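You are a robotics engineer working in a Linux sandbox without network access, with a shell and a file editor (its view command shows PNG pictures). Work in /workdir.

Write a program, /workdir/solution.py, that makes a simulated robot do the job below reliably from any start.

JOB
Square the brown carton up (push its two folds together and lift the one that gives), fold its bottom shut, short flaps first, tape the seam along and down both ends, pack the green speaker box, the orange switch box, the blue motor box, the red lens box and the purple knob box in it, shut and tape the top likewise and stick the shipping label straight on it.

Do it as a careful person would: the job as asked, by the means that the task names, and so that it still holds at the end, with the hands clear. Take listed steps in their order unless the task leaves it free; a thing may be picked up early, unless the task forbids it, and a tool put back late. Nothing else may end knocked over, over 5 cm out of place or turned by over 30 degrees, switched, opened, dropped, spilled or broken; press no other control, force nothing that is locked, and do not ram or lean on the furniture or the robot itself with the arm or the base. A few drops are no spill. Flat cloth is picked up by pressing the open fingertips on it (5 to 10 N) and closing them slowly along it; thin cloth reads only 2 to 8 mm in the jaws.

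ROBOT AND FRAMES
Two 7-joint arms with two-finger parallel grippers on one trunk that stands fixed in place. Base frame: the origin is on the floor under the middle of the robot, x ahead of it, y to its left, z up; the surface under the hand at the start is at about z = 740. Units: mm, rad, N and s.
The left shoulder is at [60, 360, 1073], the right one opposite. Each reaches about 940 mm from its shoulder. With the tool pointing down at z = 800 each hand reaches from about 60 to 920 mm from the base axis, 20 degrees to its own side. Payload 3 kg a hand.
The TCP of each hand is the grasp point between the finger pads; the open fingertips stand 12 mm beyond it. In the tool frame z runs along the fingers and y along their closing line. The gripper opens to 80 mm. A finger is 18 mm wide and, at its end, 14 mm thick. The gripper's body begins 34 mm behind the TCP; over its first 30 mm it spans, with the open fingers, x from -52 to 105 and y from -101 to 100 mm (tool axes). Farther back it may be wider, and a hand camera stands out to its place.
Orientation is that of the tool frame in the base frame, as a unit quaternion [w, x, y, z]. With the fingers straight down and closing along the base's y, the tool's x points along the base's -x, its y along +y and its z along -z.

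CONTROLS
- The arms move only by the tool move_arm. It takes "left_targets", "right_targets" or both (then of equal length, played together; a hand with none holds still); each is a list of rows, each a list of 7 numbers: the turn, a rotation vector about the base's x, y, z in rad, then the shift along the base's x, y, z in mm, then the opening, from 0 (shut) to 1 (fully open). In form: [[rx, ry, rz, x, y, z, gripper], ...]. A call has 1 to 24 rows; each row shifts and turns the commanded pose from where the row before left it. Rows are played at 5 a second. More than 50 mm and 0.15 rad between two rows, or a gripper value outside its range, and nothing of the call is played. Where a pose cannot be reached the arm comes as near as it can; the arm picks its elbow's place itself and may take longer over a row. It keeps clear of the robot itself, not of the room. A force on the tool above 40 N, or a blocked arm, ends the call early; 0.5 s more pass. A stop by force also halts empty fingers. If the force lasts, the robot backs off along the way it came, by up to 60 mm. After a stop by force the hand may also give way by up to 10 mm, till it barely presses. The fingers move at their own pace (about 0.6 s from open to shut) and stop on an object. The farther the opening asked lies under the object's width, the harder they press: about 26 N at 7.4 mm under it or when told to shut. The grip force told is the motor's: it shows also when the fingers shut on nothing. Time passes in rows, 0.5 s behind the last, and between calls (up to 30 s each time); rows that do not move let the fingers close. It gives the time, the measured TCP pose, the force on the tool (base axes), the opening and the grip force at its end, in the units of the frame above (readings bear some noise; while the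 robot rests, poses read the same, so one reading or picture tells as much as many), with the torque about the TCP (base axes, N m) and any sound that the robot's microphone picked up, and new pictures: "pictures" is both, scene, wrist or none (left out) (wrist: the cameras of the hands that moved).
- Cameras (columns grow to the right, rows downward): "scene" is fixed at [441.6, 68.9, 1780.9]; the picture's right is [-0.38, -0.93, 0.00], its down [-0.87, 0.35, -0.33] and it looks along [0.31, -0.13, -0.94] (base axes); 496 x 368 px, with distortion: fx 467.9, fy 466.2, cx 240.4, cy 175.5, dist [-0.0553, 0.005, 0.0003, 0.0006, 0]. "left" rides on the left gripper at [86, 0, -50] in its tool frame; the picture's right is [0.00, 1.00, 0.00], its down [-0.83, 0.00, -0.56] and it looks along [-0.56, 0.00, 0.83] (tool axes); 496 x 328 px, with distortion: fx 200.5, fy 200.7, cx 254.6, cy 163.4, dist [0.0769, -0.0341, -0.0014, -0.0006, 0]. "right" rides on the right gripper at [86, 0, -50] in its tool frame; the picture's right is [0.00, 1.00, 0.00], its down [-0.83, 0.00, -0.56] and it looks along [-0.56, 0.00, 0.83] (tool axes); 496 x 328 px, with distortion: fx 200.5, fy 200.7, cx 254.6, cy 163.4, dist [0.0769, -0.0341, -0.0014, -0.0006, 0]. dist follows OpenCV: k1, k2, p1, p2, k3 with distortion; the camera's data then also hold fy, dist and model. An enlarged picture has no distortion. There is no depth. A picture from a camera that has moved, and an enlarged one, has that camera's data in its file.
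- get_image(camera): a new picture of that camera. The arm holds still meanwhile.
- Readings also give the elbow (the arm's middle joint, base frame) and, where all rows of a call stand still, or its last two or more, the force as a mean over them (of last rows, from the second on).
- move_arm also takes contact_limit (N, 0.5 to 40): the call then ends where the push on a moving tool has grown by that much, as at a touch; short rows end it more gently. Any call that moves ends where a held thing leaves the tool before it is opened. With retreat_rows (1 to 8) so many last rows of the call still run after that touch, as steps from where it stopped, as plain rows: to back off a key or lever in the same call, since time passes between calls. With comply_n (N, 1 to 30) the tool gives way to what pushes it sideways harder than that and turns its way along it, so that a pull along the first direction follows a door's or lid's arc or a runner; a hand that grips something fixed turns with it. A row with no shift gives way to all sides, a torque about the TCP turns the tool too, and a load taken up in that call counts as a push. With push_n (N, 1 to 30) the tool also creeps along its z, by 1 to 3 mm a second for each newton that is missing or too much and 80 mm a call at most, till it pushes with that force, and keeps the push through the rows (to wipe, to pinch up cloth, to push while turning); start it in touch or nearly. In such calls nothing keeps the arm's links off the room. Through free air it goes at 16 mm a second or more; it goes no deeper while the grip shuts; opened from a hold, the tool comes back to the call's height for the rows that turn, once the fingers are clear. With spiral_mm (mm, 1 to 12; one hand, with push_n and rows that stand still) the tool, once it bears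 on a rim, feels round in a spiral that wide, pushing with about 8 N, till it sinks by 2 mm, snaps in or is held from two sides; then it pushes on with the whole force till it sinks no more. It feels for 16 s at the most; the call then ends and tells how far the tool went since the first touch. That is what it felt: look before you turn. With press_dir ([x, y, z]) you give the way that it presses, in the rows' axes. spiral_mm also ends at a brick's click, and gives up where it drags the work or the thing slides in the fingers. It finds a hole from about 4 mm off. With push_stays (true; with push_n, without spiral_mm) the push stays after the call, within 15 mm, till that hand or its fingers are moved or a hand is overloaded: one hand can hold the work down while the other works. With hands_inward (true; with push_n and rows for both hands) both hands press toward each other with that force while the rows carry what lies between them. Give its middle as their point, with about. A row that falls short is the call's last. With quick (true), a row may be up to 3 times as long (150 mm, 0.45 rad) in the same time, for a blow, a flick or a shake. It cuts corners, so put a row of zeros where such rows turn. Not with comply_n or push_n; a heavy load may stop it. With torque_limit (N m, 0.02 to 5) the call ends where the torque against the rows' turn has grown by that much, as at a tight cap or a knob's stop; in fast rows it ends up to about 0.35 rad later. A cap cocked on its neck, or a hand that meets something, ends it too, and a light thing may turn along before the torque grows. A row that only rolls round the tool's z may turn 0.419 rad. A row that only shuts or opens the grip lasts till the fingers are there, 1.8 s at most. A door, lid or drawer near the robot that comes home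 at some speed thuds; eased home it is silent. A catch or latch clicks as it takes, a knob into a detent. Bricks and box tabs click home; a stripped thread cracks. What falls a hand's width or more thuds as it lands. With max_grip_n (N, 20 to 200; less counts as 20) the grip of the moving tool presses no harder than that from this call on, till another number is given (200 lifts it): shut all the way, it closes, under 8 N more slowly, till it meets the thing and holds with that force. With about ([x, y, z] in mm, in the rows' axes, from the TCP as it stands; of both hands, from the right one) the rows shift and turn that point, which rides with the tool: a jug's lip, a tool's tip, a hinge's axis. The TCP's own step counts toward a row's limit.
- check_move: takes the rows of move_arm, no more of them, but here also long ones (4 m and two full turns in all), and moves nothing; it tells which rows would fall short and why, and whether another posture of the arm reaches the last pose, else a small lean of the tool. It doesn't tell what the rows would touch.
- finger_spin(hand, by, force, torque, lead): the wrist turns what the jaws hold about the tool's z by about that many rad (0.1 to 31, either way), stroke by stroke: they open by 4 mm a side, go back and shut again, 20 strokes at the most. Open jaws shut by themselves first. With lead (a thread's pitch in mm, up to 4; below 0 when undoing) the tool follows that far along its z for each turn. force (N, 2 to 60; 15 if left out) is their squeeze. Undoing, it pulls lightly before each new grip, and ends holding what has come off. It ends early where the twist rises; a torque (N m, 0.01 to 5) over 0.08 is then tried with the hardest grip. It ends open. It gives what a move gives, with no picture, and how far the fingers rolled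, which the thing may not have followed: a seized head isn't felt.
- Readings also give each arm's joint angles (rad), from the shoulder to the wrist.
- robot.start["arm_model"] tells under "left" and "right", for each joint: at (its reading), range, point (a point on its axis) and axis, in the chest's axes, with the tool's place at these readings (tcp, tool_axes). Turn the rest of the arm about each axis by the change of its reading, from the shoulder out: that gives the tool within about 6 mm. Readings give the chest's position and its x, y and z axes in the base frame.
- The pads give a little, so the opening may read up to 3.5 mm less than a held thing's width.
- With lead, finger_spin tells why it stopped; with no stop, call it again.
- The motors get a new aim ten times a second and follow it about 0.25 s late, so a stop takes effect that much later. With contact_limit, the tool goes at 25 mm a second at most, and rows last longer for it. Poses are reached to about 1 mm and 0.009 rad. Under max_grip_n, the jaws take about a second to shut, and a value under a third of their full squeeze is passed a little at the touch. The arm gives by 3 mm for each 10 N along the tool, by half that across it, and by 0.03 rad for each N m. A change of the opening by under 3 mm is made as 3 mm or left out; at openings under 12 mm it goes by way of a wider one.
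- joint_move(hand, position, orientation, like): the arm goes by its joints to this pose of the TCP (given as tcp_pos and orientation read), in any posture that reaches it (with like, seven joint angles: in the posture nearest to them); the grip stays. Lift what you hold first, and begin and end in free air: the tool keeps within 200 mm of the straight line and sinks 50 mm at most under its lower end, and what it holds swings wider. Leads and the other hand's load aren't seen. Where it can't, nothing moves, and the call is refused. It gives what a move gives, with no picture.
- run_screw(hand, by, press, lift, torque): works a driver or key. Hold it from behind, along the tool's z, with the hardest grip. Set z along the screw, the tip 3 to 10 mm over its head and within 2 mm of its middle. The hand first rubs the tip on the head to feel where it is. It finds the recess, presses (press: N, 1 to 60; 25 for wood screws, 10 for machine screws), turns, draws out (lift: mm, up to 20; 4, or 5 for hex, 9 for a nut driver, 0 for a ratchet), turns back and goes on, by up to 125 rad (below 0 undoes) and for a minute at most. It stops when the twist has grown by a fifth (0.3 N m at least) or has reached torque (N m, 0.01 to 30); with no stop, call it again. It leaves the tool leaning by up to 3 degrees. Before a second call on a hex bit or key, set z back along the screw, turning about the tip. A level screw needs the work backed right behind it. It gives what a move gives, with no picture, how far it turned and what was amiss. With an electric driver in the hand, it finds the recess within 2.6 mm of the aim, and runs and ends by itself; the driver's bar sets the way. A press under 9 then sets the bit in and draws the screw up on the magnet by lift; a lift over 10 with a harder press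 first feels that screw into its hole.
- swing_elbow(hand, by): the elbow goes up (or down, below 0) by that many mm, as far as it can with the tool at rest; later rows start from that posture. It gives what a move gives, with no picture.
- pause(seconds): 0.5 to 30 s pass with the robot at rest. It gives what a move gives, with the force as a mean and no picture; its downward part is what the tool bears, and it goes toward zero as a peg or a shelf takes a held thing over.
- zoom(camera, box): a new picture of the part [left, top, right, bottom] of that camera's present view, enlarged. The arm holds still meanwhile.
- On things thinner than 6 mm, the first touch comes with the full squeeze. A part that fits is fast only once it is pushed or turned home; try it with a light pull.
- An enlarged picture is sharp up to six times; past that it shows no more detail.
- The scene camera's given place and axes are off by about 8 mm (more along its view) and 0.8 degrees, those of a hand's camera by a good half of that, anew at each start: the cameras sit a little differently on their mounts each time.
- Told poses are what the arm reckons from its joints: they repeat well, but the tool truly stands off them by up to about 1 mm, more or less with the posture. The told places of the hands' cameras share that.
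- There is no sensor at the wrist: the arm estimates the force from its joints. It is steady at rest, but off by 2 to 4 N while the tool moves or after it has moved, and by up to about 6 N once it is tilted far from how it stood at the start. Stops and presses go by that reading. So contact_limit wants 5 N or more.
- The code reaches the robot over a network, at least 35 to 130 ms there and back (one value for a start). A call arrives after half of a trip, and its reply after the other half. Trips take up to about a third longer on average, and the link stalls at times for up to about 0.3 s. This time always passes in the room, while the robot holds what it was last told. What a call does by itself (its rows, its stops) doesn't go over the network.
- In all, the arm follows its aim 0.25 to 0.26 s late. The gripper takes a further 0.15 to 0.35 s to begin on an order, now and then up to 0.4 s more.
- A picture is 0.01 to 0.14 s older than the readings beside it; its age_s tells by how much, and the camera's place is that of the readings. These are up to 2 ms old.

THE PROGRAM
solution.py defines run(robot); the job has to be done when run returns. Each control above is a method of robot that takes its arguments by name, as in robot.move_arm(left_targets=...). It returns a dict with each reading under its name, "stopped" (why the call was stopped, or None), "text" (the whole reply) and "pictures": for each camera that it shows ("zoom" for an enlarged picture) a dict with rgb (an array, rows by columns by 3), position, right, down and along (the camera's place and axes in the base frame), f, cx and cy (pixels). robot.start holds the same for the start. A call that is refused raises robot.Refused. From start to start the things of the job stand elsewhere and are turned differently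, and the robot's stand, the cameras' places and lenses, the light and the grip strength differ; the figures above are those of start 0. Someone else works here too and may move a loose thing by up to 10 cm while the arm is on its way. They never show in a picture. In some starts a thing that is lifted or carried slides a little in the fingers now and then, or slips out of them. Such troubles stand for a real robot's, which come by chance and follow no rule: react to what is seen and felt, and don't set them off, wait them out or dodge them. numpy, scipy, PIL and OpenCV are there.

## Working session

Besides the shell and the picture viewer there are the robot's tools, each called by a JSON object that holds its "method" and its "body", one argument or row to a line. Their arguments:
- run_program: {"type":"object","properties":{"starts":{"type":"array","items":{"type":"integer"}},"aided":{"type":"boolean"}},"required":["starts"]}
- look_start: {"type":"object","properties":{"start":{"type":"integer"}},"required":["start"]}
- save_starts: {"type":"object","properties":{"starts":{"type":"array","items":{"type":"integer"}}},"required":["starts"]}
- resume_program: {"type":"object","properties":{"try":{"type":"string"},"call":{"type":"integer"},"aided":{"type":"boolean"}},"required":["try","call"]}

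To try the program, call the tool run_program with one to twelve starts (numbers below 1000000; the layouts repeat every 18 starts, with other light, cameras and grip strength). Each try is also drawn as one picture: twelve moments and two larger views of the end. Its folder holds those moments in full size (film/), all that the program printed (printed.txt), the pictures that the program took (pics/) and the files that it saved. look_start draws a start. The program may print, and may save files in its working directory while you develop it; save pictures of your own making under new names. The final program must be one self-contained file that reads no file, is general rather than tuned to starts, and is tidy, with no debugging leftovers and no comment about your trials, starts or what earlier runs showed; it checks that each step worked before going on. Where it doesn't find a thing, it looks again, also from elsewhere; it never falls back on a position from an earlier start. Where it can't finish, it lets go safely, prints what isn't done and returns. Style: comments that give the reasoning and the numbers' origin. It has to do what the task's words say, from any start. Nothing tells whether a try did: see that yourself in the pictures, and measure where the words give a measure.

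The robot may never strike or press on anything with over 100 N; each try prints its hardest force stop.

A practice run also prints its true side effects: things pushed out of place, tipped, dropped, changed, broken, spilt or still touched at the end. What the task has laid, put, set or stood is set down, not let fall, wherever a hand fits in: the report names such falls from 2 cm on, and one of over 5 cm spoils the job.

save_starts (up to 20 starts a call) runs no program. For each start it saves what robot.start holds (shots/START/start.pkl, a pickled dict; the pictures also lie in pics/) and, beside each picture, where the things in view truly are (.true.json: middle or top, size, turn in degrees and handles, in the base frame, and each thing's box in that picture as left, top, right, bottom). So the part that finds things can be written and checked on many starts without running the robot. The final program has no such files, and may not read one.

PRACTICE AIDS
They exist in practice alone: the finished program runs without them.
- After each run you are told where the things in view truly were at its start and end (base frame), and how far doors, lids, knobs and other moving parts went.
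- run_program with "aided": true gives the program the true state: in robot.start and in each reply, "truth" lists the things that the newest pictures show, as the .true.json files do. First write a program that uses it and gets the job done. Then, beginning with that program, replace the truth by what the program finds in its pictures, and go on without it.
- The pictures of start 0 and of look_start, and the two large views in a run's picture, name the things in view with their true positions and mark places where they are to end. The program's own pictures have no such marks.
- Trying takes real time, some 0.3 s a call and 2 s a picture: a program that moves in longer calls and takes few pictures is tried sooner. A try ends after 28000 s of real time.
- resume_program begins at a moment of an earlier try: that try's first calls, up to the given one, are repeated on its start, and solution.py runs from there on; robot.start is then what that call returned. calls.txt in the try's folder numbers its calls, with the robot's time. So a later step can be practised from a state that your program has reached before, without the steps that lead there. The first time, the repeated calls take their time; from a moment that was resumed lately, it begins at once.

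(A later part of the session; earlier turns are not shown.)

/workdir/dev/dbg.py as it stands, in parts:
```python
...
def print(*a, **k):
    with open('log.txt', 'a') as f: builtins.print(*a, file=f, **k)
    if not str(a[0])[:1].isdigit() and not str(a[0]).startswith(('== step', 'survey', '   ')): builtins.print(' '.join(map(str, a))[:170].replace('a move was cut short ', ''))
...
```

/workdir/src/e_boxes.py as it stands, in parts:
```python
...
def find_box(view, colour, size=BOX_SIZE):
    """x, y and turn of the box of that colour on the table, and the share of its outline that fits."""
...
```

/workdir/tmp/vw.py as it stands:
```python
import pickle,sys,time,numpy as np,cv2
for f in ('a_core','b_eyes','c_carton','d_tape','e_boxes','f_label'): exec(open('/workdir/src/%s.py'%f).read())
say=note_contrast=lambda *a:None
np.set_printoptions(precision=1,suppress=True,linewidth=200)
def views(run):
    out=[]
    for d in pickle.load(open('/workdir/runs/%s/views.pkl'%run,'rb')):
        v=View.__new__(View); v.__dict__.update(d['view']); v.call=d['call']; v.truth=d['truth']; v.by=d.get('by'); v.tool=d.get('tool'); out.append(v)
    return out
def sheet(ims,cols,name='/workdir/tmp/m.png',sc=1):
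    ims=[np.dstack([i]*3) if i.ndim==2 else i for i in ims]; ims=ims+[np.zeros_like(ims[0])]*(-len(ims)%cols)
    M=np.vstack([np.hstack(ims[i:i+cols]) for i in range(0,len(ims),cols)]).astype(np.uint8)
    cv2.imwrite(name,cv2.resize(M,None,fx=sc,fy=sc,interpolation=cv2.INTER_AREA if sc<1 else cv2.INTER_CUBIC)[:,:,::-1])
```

View /workdir/runs/079_start4017/film.png

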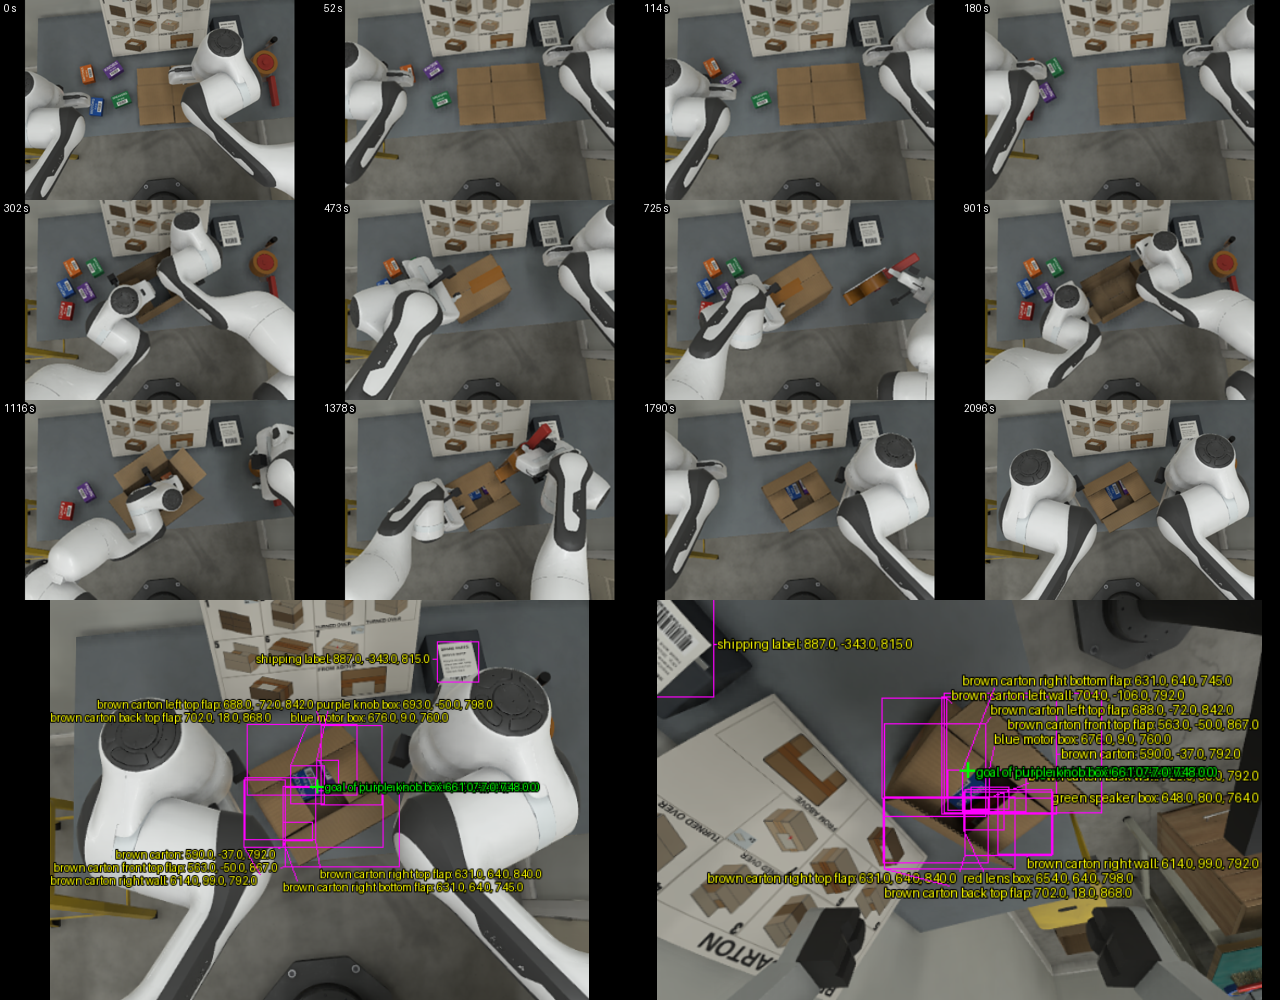

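```bash
cd /workdir && cat runs/079_start4023/log.txt | cut -c1-200 | head -70; cat src/e_boxes.py
```

```text
== step 0 from call 0 t 0.0
survey label [ 947.3 -368.4  -15.4] None gun [ 632.3 -539.1   10.2] None flat [682.  -68.  -77.6] {'green': array([623.9, 159.7,  39.9]), 'orange': array([858.6, 227.8,   2.8]), 'blue': array([717. , 
== step 1 from call 17 t 11.9
23 search L [-1.2  0.1  0.6] R [-0.6  0.6  1.6]  red box (array([754.6, 339.5,  91.7,  75. ,  50. ,  34. ]), 1.0)
23 red L [-1.2  0.1  0.6] R [-0.6  0.6  1.6]  [754.6 339.5  91.7] None [0. 0. 0.]
38 search L [ 0.9 -0.3 -0.9] R [-1.6  0.6  0.3]  blue box (array([717.2, 138.7,  92.8,  75. ,  50. ,  34. ]), 1.0)
38 blue L [ 0.9 -0.3 -0.9] R [-1.6  0.6  0.3]  [717.2 138.7  92.8] None [0. 0. 0.]
53 search L [-1.4 -0.4 -0.4] R [-1.5  0.6  0.8]  purple box (array([833.8, 114.4,  75.8,  75. ,  50. ,  34. ]), 1.0)
53 purple L [-1.4 -0.4 -0.4] R [-1.5  0.6  0.8]  [833.8 114.4  75.8] None [-67.2  67.2   0. ]
   ! 56 stopped in row 6 (left hand): the force on the tool changed by as much as was asked; the commanded pose now li []
      left [844.1 104.  789.1] F [0.6 1.5 2. ] T [-0.   0.2  0.2] q 0.01 1.17 0.36 1.24 -0.95 0.21 -2.52
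      right [ 670.2 -300.  1060.1] F [-2.  -0.4  0.9] T [-0.1 -0.2 -0.1] q 0.01 0.21 0.09 1.83 -0.03 1.11 0.12
57 dragging L [-2.5  2.8 10.3] R [-2.  -0.3  1. ] 
58 dragged L [ 4.4 -2.7  9.5] R [-2.   0.2  0.8] 
63 search L [ 0.2 -0.5 -0.1] R [-1.4  0.5 -0.5]  purple box (array([786.5, 164.1,  78.6,  75. ,  50. ,  34. ]), 1.0)
63 purple L [ 0.2 -0.5 -0.1] R [-1.4  0.5 -0.5]  [786.5 164.1  78.6] None [-17.5  30.3   0. ]
   ! 66 stopped in row 6 (left hand): the force on the tool changed by as much as was asked; the commanded pose now li []
      left [796.2 151.  788.7] F [0.5 1.1 1.1] T [-0.1  0.2  0.1] q -0.14 1.02 0.45 1.51 -0.99 0.31 -2.5
      right [ 670.2 -299.9 1060.1] F [-0.5  0.2  0.7] T [-0.1 -0.  -0.1] q 0.01 0.21 0.09 1.83 -0.03 1.11 0.12
67 dragging L [-2.6  2.4 10.4] R [-0.7  0.5  0.6] 
68 dragged L [ 1.2 -1.4  9.5] R [-0.2  0.8  0.7] 
73 search L [-1.   1.  -0.6] R [-1.1  0.6  1.1]  purple box (array([772.7, 188.4,  78.4,  75. ,  50. ,  34. ]), 1.0)
73 purple L [-1.   1.  -0.6] R [-1.1  0.6  1.1]  [772.7 188.4  78.4] None [0. 0. 0.]
   ! 82 stopped in row 6 (left hand): the force on the tool changed by as much as was asked; the commanded pose now li []
      left [765.1 288.  801.7] F [ 0.8 -0.2 -0.5] T [-0.   0.   0.2] q -0.2 0.81 0.32 1.71 -1.02 0.46 -1.83
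      right [ 669.9 -300.2 1060.3] F [-1.5  0.6  0.8] T [-0.1 -0.2 -0.1] q 0.01 0.21 0.09 1.83 -0.03 1.11 0.12
88 search L [ 0.   1.1 -1.5] R [-1.   0.3  0.8]  green box (array([623.5, 159.9,  39.7,  75. ,  50. ,  34. ]), 1.0)
88 moved L [ 0.   1.1 -1.5] R [-1.   0.3  0.8]  orange [ 976.7 -170.4 -302.2] None
88 moved L [ 0.   1.1 -1.5] R [-1.   0.3  0.8]  purple [782.9 287.9  24.5] None
88 green L [ 0.   1.1 -1.5] R [-1.   0.3  0.8]  [623.5 159.9  39.7] None [0. 0. 0.]
Drawing back: there is no room to put the boxes aside
Drawing back: there is no room to put the boxes aside
Drawing back: there is no room to put the boxes aside
Drawing back: there is no room to put the boxes aside
Drawing back: there is no room to put the boxes aside
Drawing back: there is no room to put the boxes aside
Drawing back: there is no room to put the boxes aside
Drawing back: there is no room to put the boxes aside
Drawing back: there is no room to put the boxes aside
Drawing back: there is no room to put the boxes aside
TROUBLE 141 Trouble('the boxes could not be put aside') [('clear_the_spot', 1672), ('must', 1561)]


# ---------------------------------------------------------------- the boxes

BOXES = {"green": "speaker", "orange": "switch", "blue": "motor", "red": "lens", "purple": "knob"}
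BOX_SIZE = 75.0, 50.0, 34.0
BOX_TOP = TABLE + BOX_SIZE[2]
BOX_PITCH = 23   # the hand's lean toward its camera, which lifts the camera over the carton's far wall
# For each box in turn: the grasp point along the seam and its height as it is let go, and the hand's roll.
# Three boxes lie crosswise on the floor and two on top of them. The hand is nearly as wide as the carton is long,
# so it rolls to reach toward an end.
PLACES = ((50, 787, 27), (-56, 791, -27), (0, 776, 0), (52, 819, 18), (-52, 820, -18))
# The least and the most x and y for a box's middle: on the table, beside the carton and short of the board at x = 850.
PARKING = (610, 220), (815, 378)


def box_shape(numbers, size=BOX_SIZE):
    length, width, height = size
    return posed([block((-length / 2, length / 2), (-width / 2, width / 2), (TABLE, TABLE + height))], *numbers)


def find_box(view, colour, size=BOX_SIZE):
    """x, y and turn of the box of that colour on the table, and the share of its outline that fits."""
    best = None, 0.0
    for blob in blobs(cv2.dilate(coloured(view, colour).astype(np.uint8), np.ones((5, 5))), 150):
        middle = middle_of(view, blob, TABLE + size[2] * 0.55)
        if 450 < middle[0] < 1050 and -350 < middle[1] < 650:
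            # The hull closes over the white print.
            hull = cv2.convexHull(cv2.findNonZero(filled(view, [blob]) & coloured(view, colour)))
            found, share = best_fit([view], [filled(view, [hull])], lambda numbers: box_shape(numbers, size),
                                    [(*middle[:2], yaw) for yaw in (0, 60, 120)], 0.9)
            if share:
                best = best_of([best, (found, share * in_sight(view, box_shape(found, size)[0]))])
    return best


def find_box_any_way_up(view, colour):
    """The same, with the box's length, width and height after its turn. Lying flat wins a near tie."""
    fits = [(size, *find_box(view, colour, size)) for size in (BOX_SIZE, (75.0, 34.0, 50.0), (50.0, 34.0, 75.0))]
    return best_of([(np.r_[found, size], share - 0.1 * (size != BOX_SIZE)) for size, found, share in fits if share])


def still_there(view, colour, box):
    """Whether the box's colour lies inside the outline that it should have, give or take 6 mm."""
    corners = box_shape(box)[0]
    exact, wider = (silhouette(view, corners + np.sign(corners - corners.mean(axis=0)) * grow) > 0 for grow in (0, 6))
    mask = coloured(view, colour) & view.known
    mask &= filled(view, [blob for blob in blobs(mask) if np.any(filled(view, [blob]) & exact)]) > 0
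    return np.sum(mask & exact) > 0.1 * np.sum(exact) and np.sum(mask & ~wider) < 0.03 * np.sum(exact)


def is_packed(view, colour, carton):
    """Whether the colour shows inside the carton's walls."""
    corners = block((-HALF_LONG, HALF_LONG), (-HALF_WIDE, HALF_WIDE), (0, SHORT_HINGE))
    inside = vec(*[carton.at(*corner) for corner in corners])
    return bool(blobs(silhouette(view, inside) & coloured(view, colour), 120))


def camera_side(place, line):
    """Of the two ways along a line, the one to which the left wrist can turn its camera at that place."""
    middle = bearing_of(level(place) - SHOULDER["left"]) + 55
    return heading(middle + wrap(line - middle, 180))


def box_grasp(box, up=0):
    """The jaws close across the box's width, just under its top, so that the fingers need little room in the carton."""
    return level(box, BOX_TOP - 4 + up), upright(camera_side(box, box[2]), BOX_PITCH)


def likely_grasps(box):
    """A box that is slid or set down turns by a few degrees, which may swap the camera's side."""
    return [box_grasp(box + (0, 0, twist)) for twist in (-4, 4)]


def box_reach(box):
    """How far from the shoulder the wrist has to go for the box."""
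    return max(np.linalg.norm(wrist_from_shoulder("left", *grasp)) for grasp in likely_grasps(box))


def under_flaps(box, carton, spare):
    """Whether the hand that takes the box would meet one of the carton's spread flaps."""
    body = np.vstack([block((-20, 20), np.linspace(-101, 101, 9), (-36, -110)), block((-52, 111), (0,), (-50,))])
    body = np.vstack([point + body @ axes.T for point, axes in likely_grasps(box)]) - carton.centre
    along, far = abs(body @ carton.along) - HALF_LONG, abs(body @ carton.far) - HALF_WIDE
    return np.any((np.minimum(along, far) < spare) & (np.maximum(along, far) < FLAP + spare))


def in_the_way(box, carton):
    """Whether the box lies where the carton is worked on, or could not be taken once that stands open."""
    return box[1] < 225 or box_reach(box) > 770 or under_flaps(box, carton, 12)


def overlap(one, size, other, other_size):
    """Whether two oblongs (x, y, turn) of these sizes share any ground."""
    return cv2.rotatedRectangleIntersection((one[:2].tolist(), size, one[2]),
                                            (other[:2].tolist(), other_size, other[2]))[0] > 0


def crowds(box, other):
    """Whether two boxes lie within 10 mm of each other, or one lies where the open jaws go for the other."""
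    body, jaws = (85, 60), (44, 112)
    return any(overlap(box, one, other, two) for one, two in ((body, body), (jaws, body), (body, jaws)))


def sliding_hand(box, way):
    """Where the fingertips press on a box to slide it, and the hand's axes. The table grips so well that the box
    tips unless it is pressed behind its middle. The fingertips trail: pushed ahead or sideways, they dig in."""
    arm = level(level(box) - unit(way) * 14 - SHOULDER["left"])
    reach = min(np.linalg.norm(arm), 902)
    point = level(SHOULDER["left"] + unit(arm) * reach, BOX_TOP)
    if unit(arm) @ unit(way) < -0.7:   # toward the shoulder, the hand leans out as far as the reach asks
        return point, upright(unit(arm), np.interp(reach, (650, 800, 870, 900), (10, 33, 41, 48)))
    side = camera_side(box, bearing_of(way))
    return point, upright(side, -10 * np.sign(side @ way))


def way_to_room(box, others, carton):
    """The cost and the way of the best slide, often none, after which the box is within reach and the jaws fit round it.
    The cost is in mm of sliding: a bump into another box is a nuisance, a bad end is worse, and the rest is ruled out."""
    def cost(way):
        moved, length = box + way, np.linalg.norm(way)
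        bad = [2 * (box_reach(moved) > (755 if length else 775)),
               carton is not None and under_flaps(moved, carton, 12 if length else 0),
               any(overlap(moved, (30, 110 if length else 100), other, BOX_SIZE[:2]) for other in others)]
        if not length:
            return 400 * sum(bad)
        astray = np.any(moved[:2] < np.minimum(box[:2], PARKING[0])) or np.any(moved[:2] > np.maximum(box[:2], PARKING[1]))
        point, axes = sliding_hand(box, way)
        too_far = any(np.linalg.norm(wrist_from_shoulder("left", end + EZ * 12, axes)) > 778 for end in (point, point + way))
        bumps = sum(any(overlap(box + way * part, (85, 60), other, BOX_SIZE[:2]) for part in (0.33, 0.67, 1))
                    for other in others)
        return length + 120 * bumps + 400 * sum(bad) + 2000 * (astray or too_far)

    best = cost(np.zeros(3)), np.zeros(3)
    for length, angle in itertools.product(range(20, 261, 15), range(0, 360, 15)):
        if length < best[0]:
            best = min(best, (cost(heading(angle) * length), heading(angle) * length), key=lambda pair: pair[0])
    return best


def parking_moves(boxes, carton):
    """A list of (colour, new place) that leaves no box in the way: the cheapest of many random plans,
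    each of which packs the boxes toward another corner of the table's near left part."""
    (least_x, least_y), (most_x, most_y) = PARKING
    most_y = max(most_y, *(box[1] for box in boxes.values()))   # the table reaches as far as a box lies
    places = [place for place in block(range(most_x, least_x + 10, -10), np.arange(most_y, least_y, -10), (SEAM - 90,))
              if not in_the_way(place, carton)]
    chance, best = np.random.default_rng(0), (np.inf, None)
    for draw in range(300):
        corner = heading(chance.uniform(0, 180))
        places.sort(key=lambda place: -place @ corner)
        lying, moves, cost = dict(boxes), [], 0
        left_over = {colour for colour in boxes if in_the_way(boxes[colour], carton)}
        for colour in [*chance.permutation(list(boxes)), *chance.permutation(list(boxes))]:
            if cost < best[0] and (colour in left_over or left_over and chance.random() < draw / 500):
                others = [lying[other] for other in lying if other != colour]
                place = next((place for place in places if not any(crowds(place, other) for other in others)), None)
                if place is not None:
                    cost += 60 + way_to_room(lying[colour], others, None)[0]   # a move counts as 60 mm of sliding
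                    lying[colour] = place
                    moves.append((str(colour), place))
                    left_over.discard(colour)
        if not left_over and cost < best[0]:
            best = cost, moves
    if not best[1]:
        raise Trouble("there is no room to put the boxes aside")
    return best[1]


def over_box(arms, box):
    """Go high over a place, with the wrist turned so that it reaches both the boxes and the carton."""
    axes = upright(heading(bearing_of(level(box) - SHOULDER["left"]) + 25), BOX_PITCH)
    arms.posture("left", within_span("left", level(box, BOX_TOP + 180), axes), axes, (0.1, 0.4, 0.1, 1.6, -0.2, 1.4, -2.2))


def drag(arms, axes, first, press, *way):
    """Feel for a box's top with the lower edge of the fingertips, press mm deeper, and go on by the way's offsets."""
    def pose(up):
        return placed(first + EZ * up, axes, vec(-9 * np.sign(axes[2, 0]), 0, 12), 0.15)

    arms.one("left", (within_span("left", *pose(120)[:2]), axes, 0.15), pose(20), pose(6))
    if not arms.one("left", pose(-7), step=2.5, contact_limit=8, may_stop=True):
        arms.shift("left", EZ * -press, step=2.5); say(arms, 'dragging')
        arms.one("left", *[(arms.aim["left"][0] + offset, axes) for offset in way], step=5, contact_limit=22, may_stop=True); say(arms, 'dragged')
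    arms.rise("left", 950)


def slide_box(arms, box, way):
    """Press on the box's top with some 12 N and slide it."""
    point, axes = sliding_hand(box, way)
    if np.linalg.norm(level(point - SHOULDER["left"])) > 850:
        way = unit(way) * min(np.linalg.norm(way), 100)   # so far out, the wrist bends for no longer a slide
    drag(arms, axes, point, 6, way)


def lay_box_flat(arms, box, height):
    """Press on the top of a box that stands on a narrow side, 7 mm from its edge, and draw it over that edge."""
    out = camera_side(box, box[2] + 90)
    edge, arm = level(box, TABLE) - out * BOX_SIZE[2] / 2, out * 7 + EZ * height
    arc = [turn(np.cross(out, EZ), angle) @ arm - arm for angle in range(5, 56, 5)]
    drag(arms, upright(out, BOX_PITCH), edge + arm, 2.5, *arc)


def grasp_box(arms, eyes, colour, box):
    """Come down on the box, with a last look from just above it, and shut the jaws on it."""
    arms.one("left", box_grasp(box, 130) + (0.85,), box_grasp(box, 45))
    if not still_there(eyes.view("left"), colour, box):
        raise Trouble("the %s box has moved" % colour)
    arms.one("left", box_grasp(box, 22))
    arms.one("left", box_grasp(box), step=10, contact_limit=10)
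    arms.set_grip("left", 0)
    if abs(arms.width("left") - BOX_SIZE[1]) > 6:
        raise Trouble("the fingers missed the %s box" % colour)


def set_box_down(arms, place):
    arms.one("left", (level(arms.aim["left"][0], max(arms.aim["left"][0][2], BOX_TOP + 55)), None))
    arms.one("left", box_grasp(place, arms.aim["left"][0][2] - BOX_TOP), box_grasp(place, 45))
    arms.one("left", box_grasp(place, 1), step=5, contact_limit=10, may_stop=True)
    arms.set_grip("left", 0.85)
    arms.one("left", box_grasp(place, 170))


def in_carton(carton, place, height=None):
    """The waypoint at or over a place. It lies beyond the seam, which keeps the leaning hand off the near wall."""
    along, lowest, roll = place
    point = level(carton.at(along, 13 if roll else 17, 0), height or lowest)
    return point, turn(carton.far, roll) @ upright(carton.far, BOX_PITCH)


def put_in(arms, carton, place):
    """Lower the box into the carton until it is at its place or rests on something, and let go."""
    arms.one("left", in_carton(carton, place, 950), in_carton(carton, place, 885))
    arms.one("left", in_carton(carton, place), step=8, contact_limit=12, may_stop=True); say(arms, 'down', arms.position('left'), arms.width('left'))
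    if arms.holds("left", 40) and arms.position("left")[2] > place[1] + 22:
        raise Trouble("something in the carton is in the box's way")
    arms.set_grip("left", 0.74)
    arms.rise("left", 960)


def widen_gap(arms, carton):
    """Open the jaws in the carton's middle: that pushes the boxes there toward the ends."""
    axes = upright(carton.far, BOX_PITCH)
    point = level(carton.at(0, 17, 0), 782)
    arms.one("left", (point + EZ * 140, axes, 0), (point, axes))
    for grip in (0.3, 0.6, 0.9):
        arms.set_grip("left", grip)
    say(arms, 'widened', arms.width('left'))
    arms.set_grip("left", 0.6)
    arms.shift("left", EZ * 170)
```

View /workdir/runs/079_start4023/film.png

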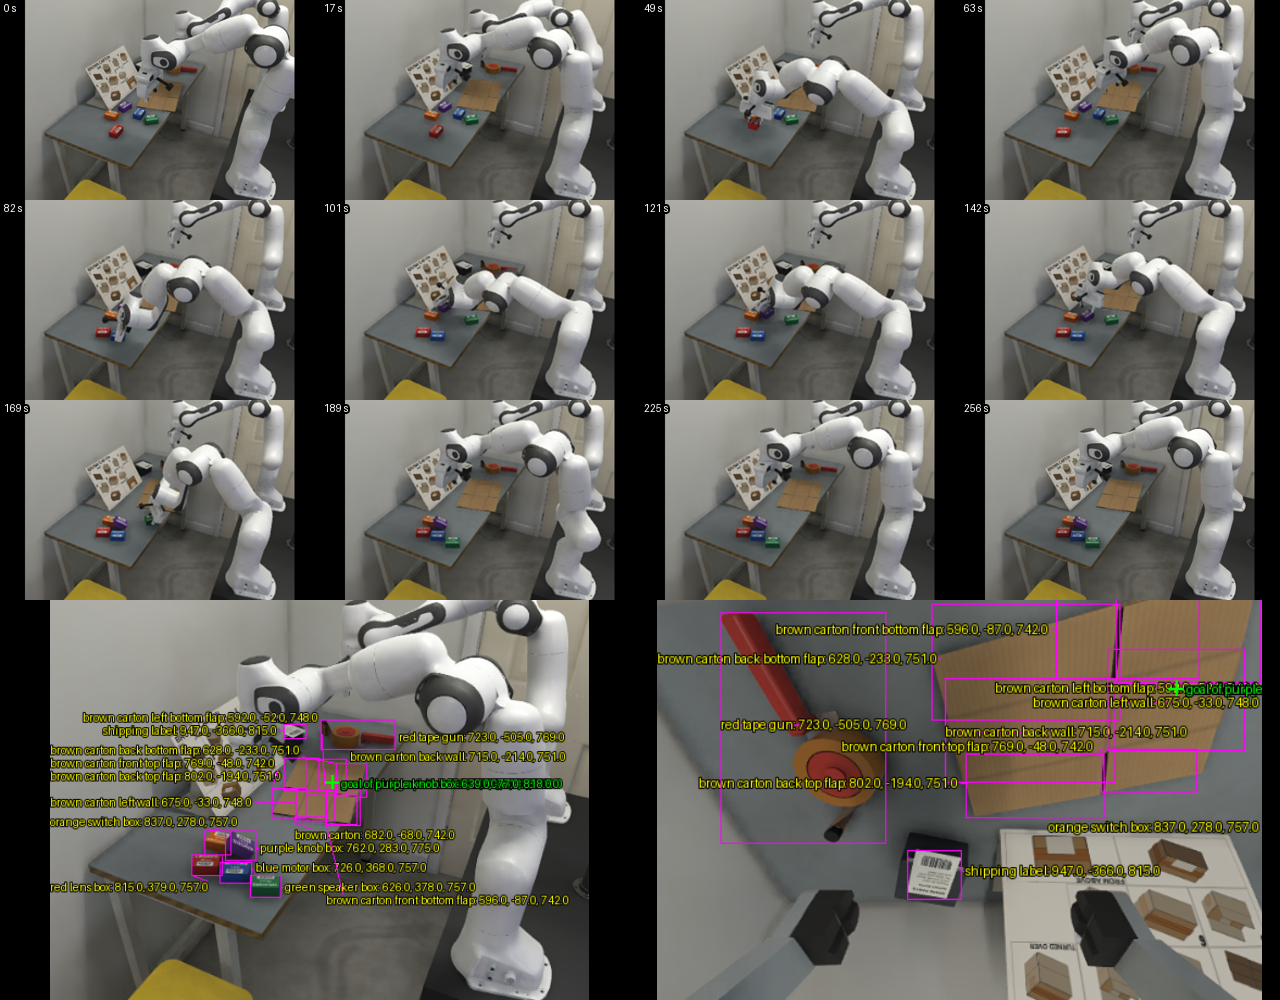

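```bash
cd /workdir && cat > tmp/r1.py <<'E'
exec(open('/workdir/tmp/vw.py').read())
V=[v for v in views('079_start4023') if v.hand=='left' and v.call>17]
ims=[]
for v in V:
    f,s=find_box(v,'orange'); print(v.call, f, round(s,2))
    ims.append(v.rgb)
sheet(ims[:12],3)
E
python3 tmp/r1.py; grep survey runs/079_start4023/log.txt; grep -n "moved\|someone" runs/079_start4023/printed.txt | head
```

```text
23 [859.3 227.5   3.3] 1.0
26 None 0.0
38 [859.1 228.2   3. ] 1.0
41 [859.9 227.2   2.7] 0.47
53 [859.2 228.2   3. ] 1.0
63 [859.1 228.1   2.8] 1.0
73 [859.3 228.3   2.8] 0.91
76 [843.3 264.6   7.4] 1.0
88 [ 976.7 -170.4 -302.2] 0.83
91 None 0.0
survey label [ 947.3 -368.4  -15.4] None gun [ 632.3 -539.1   10.2] None flat [682.  -68.  -77.6] {'green': array([623.9, 159.7,  39.9]), 'orange': array([858.6, 227.8,   2.8]), 'blue': array([717. , 138.7,  92.2]), 'red': array([754.2, 339. , -87.3]), 'purple': array([833.9, 114. ,  75.7])}
```

View /workdir/tmp/m.png

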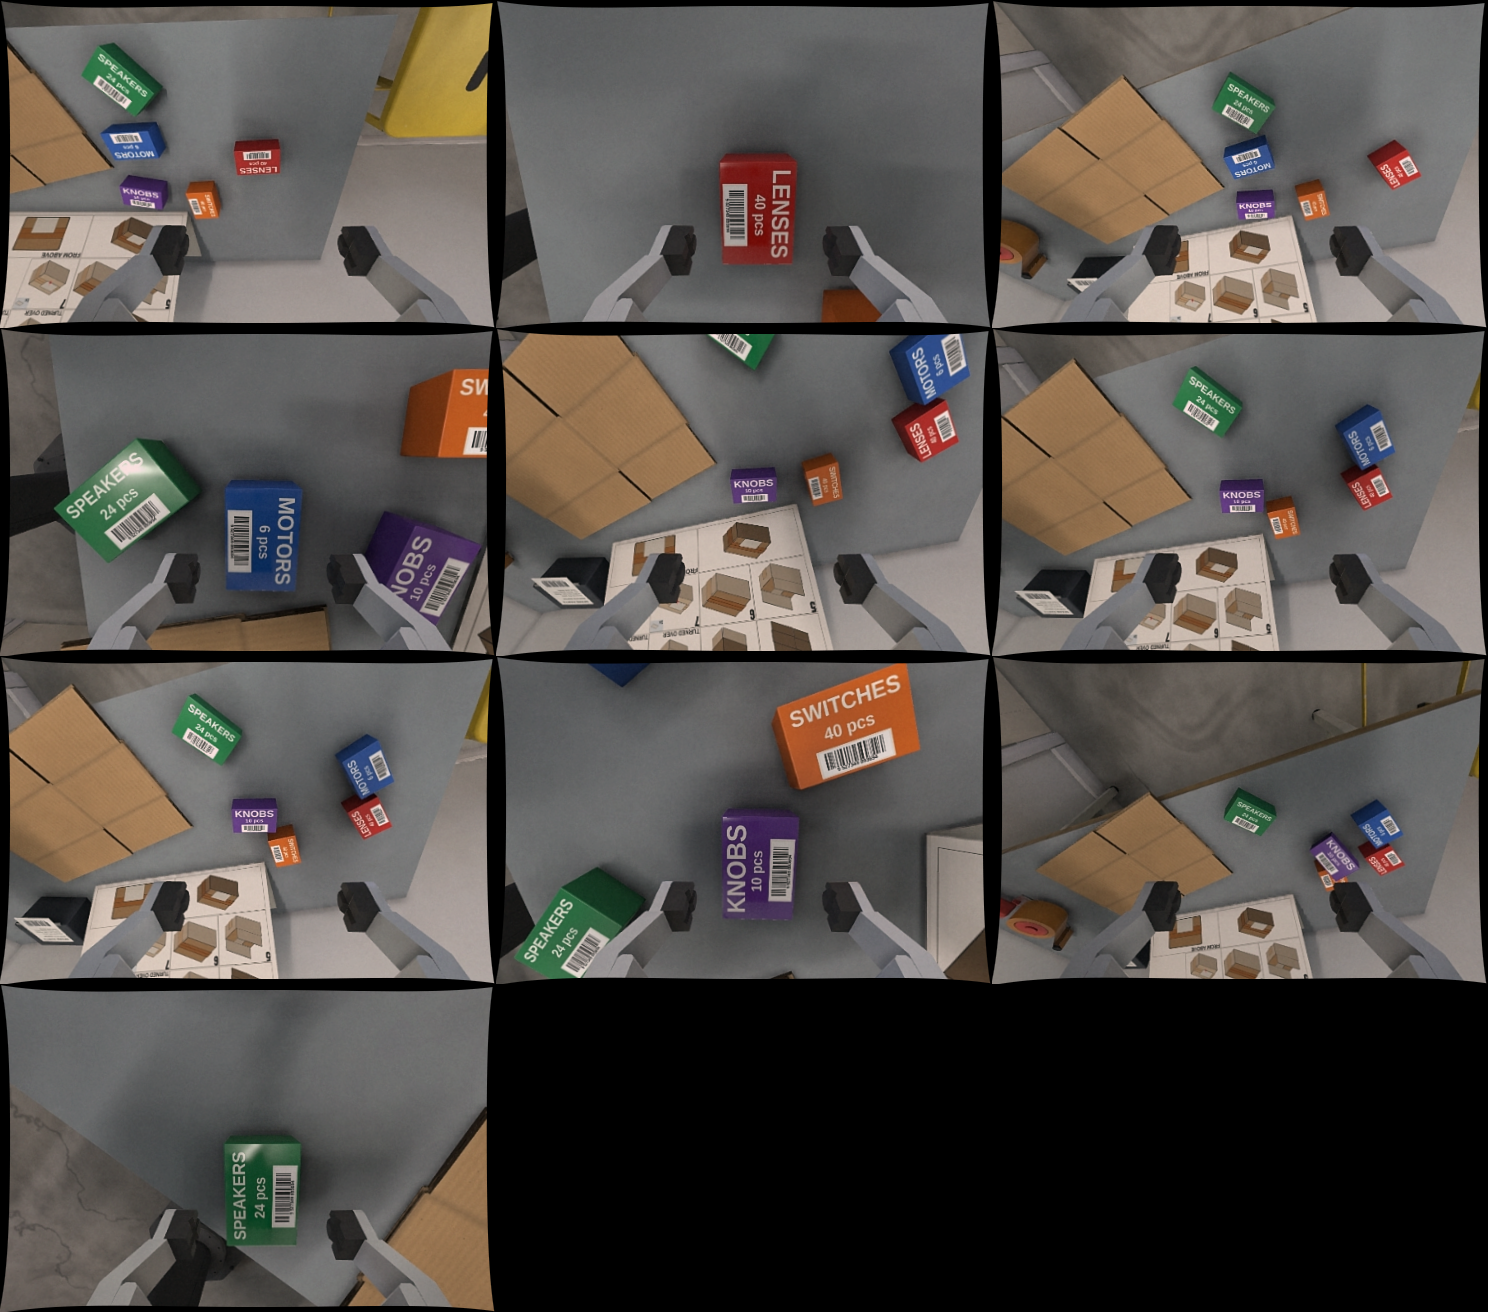

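```bash
cd /workdir && sed -n '/== step 7/,$p' runs/079_start4030/log.txt | cut -c1-210 | head -90
```

```text
== step 7 from call 462 t 837.3
478 see L [ 0.5 -1.2 -1.3] R [-0.9 -0.8 -0.6]  0 [661.5  -2.4 115.6 -63.7 -64.  -54.  -53.2] 0.92 0.81 
== step 8 from call 478 t 878.1
483 search L [ 1.6 -1.8 -0.5] R [-3.   0.7  0.4]  green box (array([626.7, 368.2,  24. ,  75. ,  50. ,  34. ]), 1.0)
483 green L [ 1.6 -1.8 -0.5] R [-3.   0.7  0.4]  [626.7 368.2  24. ] None [0. 0. 0.]
491 glance L [-0.9 -1.4 -0.5] R [-1.1  0.3  1.8]  [661.2  -2.9 115.3 -60.9 -63.5 -50.8 -52.4] 0.90 
493 down L [-0.2 -1.2 -0.7] R [-0.4  0.7  1.5]  [651.7  47.2 787.5] 49.9
497 packed L [-1.3 -2.1 -0.7] R [-0.8  0.   1. ]  green True None
501 widened L [ 0.5 -0.8 -1. ] R [-1.9 -0.3  0.7]  71.9
508 search L [ 1.8 -1.4 -1. ] R [-1.3  0.1 -0.3]  orange box (array([753.5, 297.7,  25.6,  75. ,  50. ,  34. ]), 1.0)
508 orange L [ 1.8 -1.4 -1. ] R [-1.3  0.1 -0.3]  [753.5 297.7  25.6] None [0. 0. 0.]
516 glance L [-1.7 -0.1 -1.2] R [-2.2 -1.4  0.2]  [661.3  -1.8 115.6 -60.6 -64.  -52.7 -53. ] 0.90 
518 down L [-2.5 -1.7 -1.1] R [-1.9 -1.  -1.1]  [697.3 -47.3 792. ] 49.9
522 packed L [ 1.2 -0.4 -0.5] R [-1.  -1.  -0.1]  orange True None
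526 widened L [-0.8 -0.9 -0.1] R [-0.8 -0.2  0.3]  71.9
533 search L [ 0.7 -0.5 -1.5] R [-1.9  0.   0.9]  blue box (array([715.5, 378.5,  25.4,  75. ,  50. ,  34. ]), 0.9629629629629629)
533 blue L [ 0.7 -0.5 -1.5] R [-1.9  0.   0.9]  [715.5 378.5  25.4] None [0. 0. 0.]
   ! 540 stopped in row 10 (left hand): the held thing left the tool; the commanded pose is now the measured one []
      left [690.3 137.2 950.5] F [ 0.2 -0.3 -0.4] T [-0.2  0.1  0. ] q -0.09 0.45 0.51 1.9 -0.82 0.71 -1.74
      right [ 636.  -297.9 1081.1] F [-1.8 -0.1 -0.2] T [ 0.1 -0.3 -0. ] q -0.07 0.07 0.09 1.98 0.34 1.08 -1.62
Drawing back: a move was cut short (stopped in row 10 (left hand): the held thing left the tool; the commanded pose is now the measured one)
553 see L [ 1.4 -0.5 -1.5] R [-0.7 -0.3  0.1] heard: thud 0 [661.3  -2.4 115.6 -63.8 -64.3 -53.5 -52.7] 0.95 
560 packed L [ 0.   0.3 -1. ] R [-1.6  0.5 -0.3]  blue False None
563 search L [ 1.8 -1.9 -1.6] R [-2.3  0.6  0. ]  blue box (array([694.9, 193.5,  26.5,  75. ,  50. ,  34. ]), 1.0)
563 blue L [ 1.8 -1.9 -1.6] R [-2.3  0.6  0. ]  [694.9 193.5  26.5] None [ 0. 95.  0.]
   ! 566 stopped in row 6 (left hand): the force on the tool changed by as much as was asked; the commanded pose now li []
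      left [698.9 173.4 792.4] F [1.5 0.1 7.8] T [-0.2  0.2  0.1] q -0.17 0.8 0.46 1.78 -0.24 0.58 -1.22
      right [ 635.6 -297.9 1081.2] F [-1.1  0.   0.6] T [ 0.2 -0.4 -0.2] q -0.05 0.07 0.08 1.98 0.35 1.08 -1.62
567 dragging L [ 1.7 -0.5 11.3] R [-1.1  0.   0.5] 
568 dragged L [ 1.1 -1.3 -1.7] R [-1.7 -0.9 -0.2] 
573 search L [ 1.5 -1.8 -2.7] R [-0.7 -0.7 -0.3]  blue box (array([688.4, 203. ,  18.8,  75. ,  50. ,  34. ]), 1.0)
573 blue L [ 1.5 -1.8 -2.7] R [-0.7 -0.7 -0.3]  [688.4 203.   18.8] None [47.5 82.3  0. ]
   ! 576 stopped in row 6 (left hand): the force on the tool changed by as much as was asked; the commanded pose now li []
      left [678.4 184.8 787.5] F [ 1.8 -0.9 -0.3] T [ 0.1  0.2 -0. ] q -0.24 0.81 0.52 1.78 -0.32 0.71 -1.69
      right [ 635.9 -298.  1080.9] F [-1.3 -0.5 -0.8] T [ 0.1 -0.3 -0.2] q -0.05 0.07 0.08 1.98 0.35 1.08 -1.62
577 dragging L [-0.8 -1.1 11.7] R [-1.3 -0.6 -0.8] 
578 dragged L [-1.9 -5.3  9.7] R [-1.5  0.4  1.7] 
583 search L [ 2.6 -1.6 -0.5] R [-1.6  2.   0.1]  blue box (array([736.2, 282.7,  18.6,  75. ,  50. ,  34. ]), 1.0)
583 blue L [ 2.6 -1.6 -0.5] R [-1.6  2.   0.1]  [736.2 282.7  18.6] None [0. 0. 0.]
   ! 590 stopped in row 10 (left hand): the held thing left the tool; the commanded pose is now the measured one []
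      left [693.1  79.8 950.1] F [-0.3 -0.2 -1.4] T [-0.1  0.1 -0.1] q -0.14 0.58 0.69 1.78 -0.95 0.84 -1.67
      right [ 635.7 -298.3 1080.8] F [-2.4  0.6 -1. ] T [ 0.2 -0.6 -0.1] q -0.05 0.07 0.08 1.98 0.35 1.08 -1.62
Drawing back: a move was cut short (stopped in row 10 (left hand): the held thing left the tool; the commanded pose is now the measured one)
602 see L [ 0.   0.  -1.7] R [-2.5  0.6  0.3] heard: thud 0 [640.5 -19.8 113.7 -64.9 -63.  -54.6 -50.8] 0.93 
609 packed L [-0.3 -0.7 -1. ] R [-2.1  0.3  1.2]  blue False None
612 search L [ 1.4 -1.2 -1.1] R [-2.  -0.2 -0.2]  blue box (array([692.7, 154.5,  24.1,  75. ,  50. ,  34. ]), 1.0)
612 blue L [ 1.4 -1.2 -1.1] R [-2.  -0.2 -0.2]  [692.7 154.5  24.1] None [  0. 110.   0.]
620 search L [ 1.3 -1.6 -1.4] R [-1.8 -0.7 -0.2]  blue box (array([692.8, 154.1,  23.4,  75. ,  50. ,  34. ]), 1.0)
620 blue L [ 1.3 -1.6 -1.4] R [-1.8 -0.7 -0.2]  [692.8 154.1  23.4] None [  0. 110.   0.]
   ! 623 stopped in row 6 (left hand): the force on the tool changed by as much as was asked; the commanded pose now li []
      left [694.2 134.1 792. ] F [0.5 0.8 4.5] T [-0.1  0.3 -0. ] q -0.1 0.82 0.46 1.73 -0.26 0.62 -1.14
      right [ 614.7 -315.5 1081.2] F [-0.7 -0.5  0.1] T [ 0.  -0.4 -0. ] q -0.03 0.01 0.03 2.05 0.35 1.08 -1.66
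624 dragging L [ 0.4  0.7 10.7] R [-0.6 -0.5  0.1] 
625 dragged L [ 2.  -1.5 -0.9] R [-0.8 -0.4 -0.3] 
630 search L [ 1.2 -0.5 -1.1] R [-0.9 -0.6  0. ]  blue box (array([690.9, 158.9,  20.9,  75. ,  50. ,  34. ]), 1.0)
630 blue L [ 1.2 -0.5 -1.1] R [-0.9 -0.6  0. ]  [690.9 158.9  20.9] None [ 28.5 106.3   0. ]
   ! 633 stopped in row 5 (left hand): the force on the tool changed by as much as was asked; the commanded pose now li []
      left [687.1 139.1 791.6] F [ 1.  -0.5  3.7] T [ 0.1  0.4 -0. ] q -0.14 0.83 0.49 1.74 -0.28 0.67 -1.4
      right [ 614.7 -315.5 1081.1] F [-1.7 -0.7  1.1] T [ 0.2 -0.4 -0.1] q -0.03 0.01 0.03 2.05 0.35 1.08 -1.66
634 dragging L [ 0.8  1.1 11.2] R [-1.7 -0.7  1. ] 
635 dragged L [ 2.6 -1.  -0.9] R [-1.3 -0.5  0.1] 
640 search L [ 1.9 -1.3 -1.2] R [-1.  -1.   0.8]  blue box (array([686.5, 172.5,   9.6,  75. ,  50. ,  34. ]), 1.0)
640 blue L [ 1.9 -1.3 -1.2] R [-1.  -1.   0.8]  [686.5 172.5   9.6] None [24.6 91.8  0. ]
   ! 644 stopped in row 1 (left hand): the force on the tool passed its limit at 40 N (the readings are from after the  []
      left [690.2 171.5 811.3] F [ 0.9 -0.2 -0.2] T [0.  0.2 0.1] q -0.13 0.7 0.36 1.94 -1.11 0.27 -1.8
      right [ 614.8 -316.7 1081. ] F [-0.6  0.4 -0.1] T [ 0.1 -0.1 -0.2] q -0.03 0.01 0.03 2.05 0.35 1.08 -1.66
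Drawing back: a move was cut short (stopped in row 1 (left hand): the force on the tool passed its limit at 40 N (the readings are from after the stop); the commanded pose is now the measured one)
657 see L [ 2.2 -0.8 -2.3] R [-1.4 -0.4 -1. ]  0 [635.  -30.9 111.5 -73.  -63.  -83.5 -51. ] 0.98 
664 packed L [-0.1 -0.4 -1.3] R [-0.9  0.1  0.8]  blue False None
667 search L [ 2.6 -0.2 -1.2] R [-0.7  0.2  0.3]  blue box (array([685.1, 173.2,   9.5,  75. ,  50. ,  34. ]), 0.9814814814814815)
667 blue L [ 2.6 -0.2 -1.2] R [-0.7  0.2  0.3]  [685.1 173.2   9.5] None [40.  69.3  0. ]
   ! 670 stopped in row 6 (left hand): the force on the tool changed by as much as was asked; the commanded pose now li []
      left [675.2 155.7 788. ] F [3.2 0.1 1.6] T [-0.2  0.3 -0.1] q -0.19 0.82 0.52 1.76 -0.32 0.71 -1.66
      right [ 609.5 -326.3 1080.6] F [-2.5 -0.2  0. ] T [ 0.1 -0.4 -0.1] q -0.02 -0.01 -0.0 2.07 0.35 1.09 -1.68
671 dragging L [-1.8  1.4 13. ] R [-2.5 -0.3  0. ] 
   ! 672 stopped in row 6 (left hand): the force on the tool changed by as much as was asked; the commanded pose now li []
      left [682.9 167.4 787.4] F [ 3.4 -0.1 -1.2] T [-0.   0.4 -0.1] q -0.2 0.83 0.52 1.74 -0.31 0.73 -1.68
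      right [ 609.5 -326.2 1080.6] F [-2.1  0.1  0.2] T [ 0.  -0.4 -0.1] q -0.02 -0.01 -0.0 2.07 0.35 1.09 -1.68
672 dragged L [ 3.4 -0.1 -1.2] R [-2.1  0.1  0.2] 
677 search L [ 2.4 -1.2 -1.3] R [-2.7  0.2  0.7]  blue box (array([695.6, 186.4,   9.2,  75. ,  50. ,  34. ]), 1.0)
677 blue L [ 2.4 -1.2 -1.3] R [-2.7  0.2  0.7]  [695.6 186.4   9.2] None [16.8 62.8  0. ]
   ! 680 stopped in row 6 (left hand): the force on the tool changed by as much as was asked; the commanded pose now li []
      left [690.9 166.1 787.5] F [ 2.1 -0.9 -0.5] T [ 0.1  0.3 -0.1] q -0.18 0.83 0.49 1.74 -0.3 0.67 -1.42
      right [ 609.5 -326.3 1080.6] F [-1.1  0.3 -1.1] T [ 0.2 -0.3 -0.1] q -0.02 -0.01 -0.0 2.07 0.35 1.09 -1.68
681 dragging L [-3.5  0.6 11.8] R [-1.2  0.3 -1.1] 
   ! 682 stopped in row 5 (left hand): the force on the tool changed by as much as was asked; the commanded pose now li []
      left [695.9 178.7 787.4] F [ 3.5 -1.4 -0.9] T [ 0.1  0.4 -0.3] q -0.2 0.83 0.49 1.74 -0.29 0.68 -1.45
      right [ 609.5 -326.2 1080.6] F [-1.4  0.8 -0.9] T [ 0.1 -0.4  0. ] q -0.02 -0.01 -0.0 2.07 0.35 1.09 -1.68
682 dragged L [ 3.5 -1.4 -0.9] R [-1.4  0.8 -0.9] 
687 search L [ 2.5 -1.4 -1.6] R [-0.7  0.1  0.6]  blue box (array([700.3, 199.2,   9.7,  75. ,  50. ,  34. ]), 0.9818181818181818)
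```

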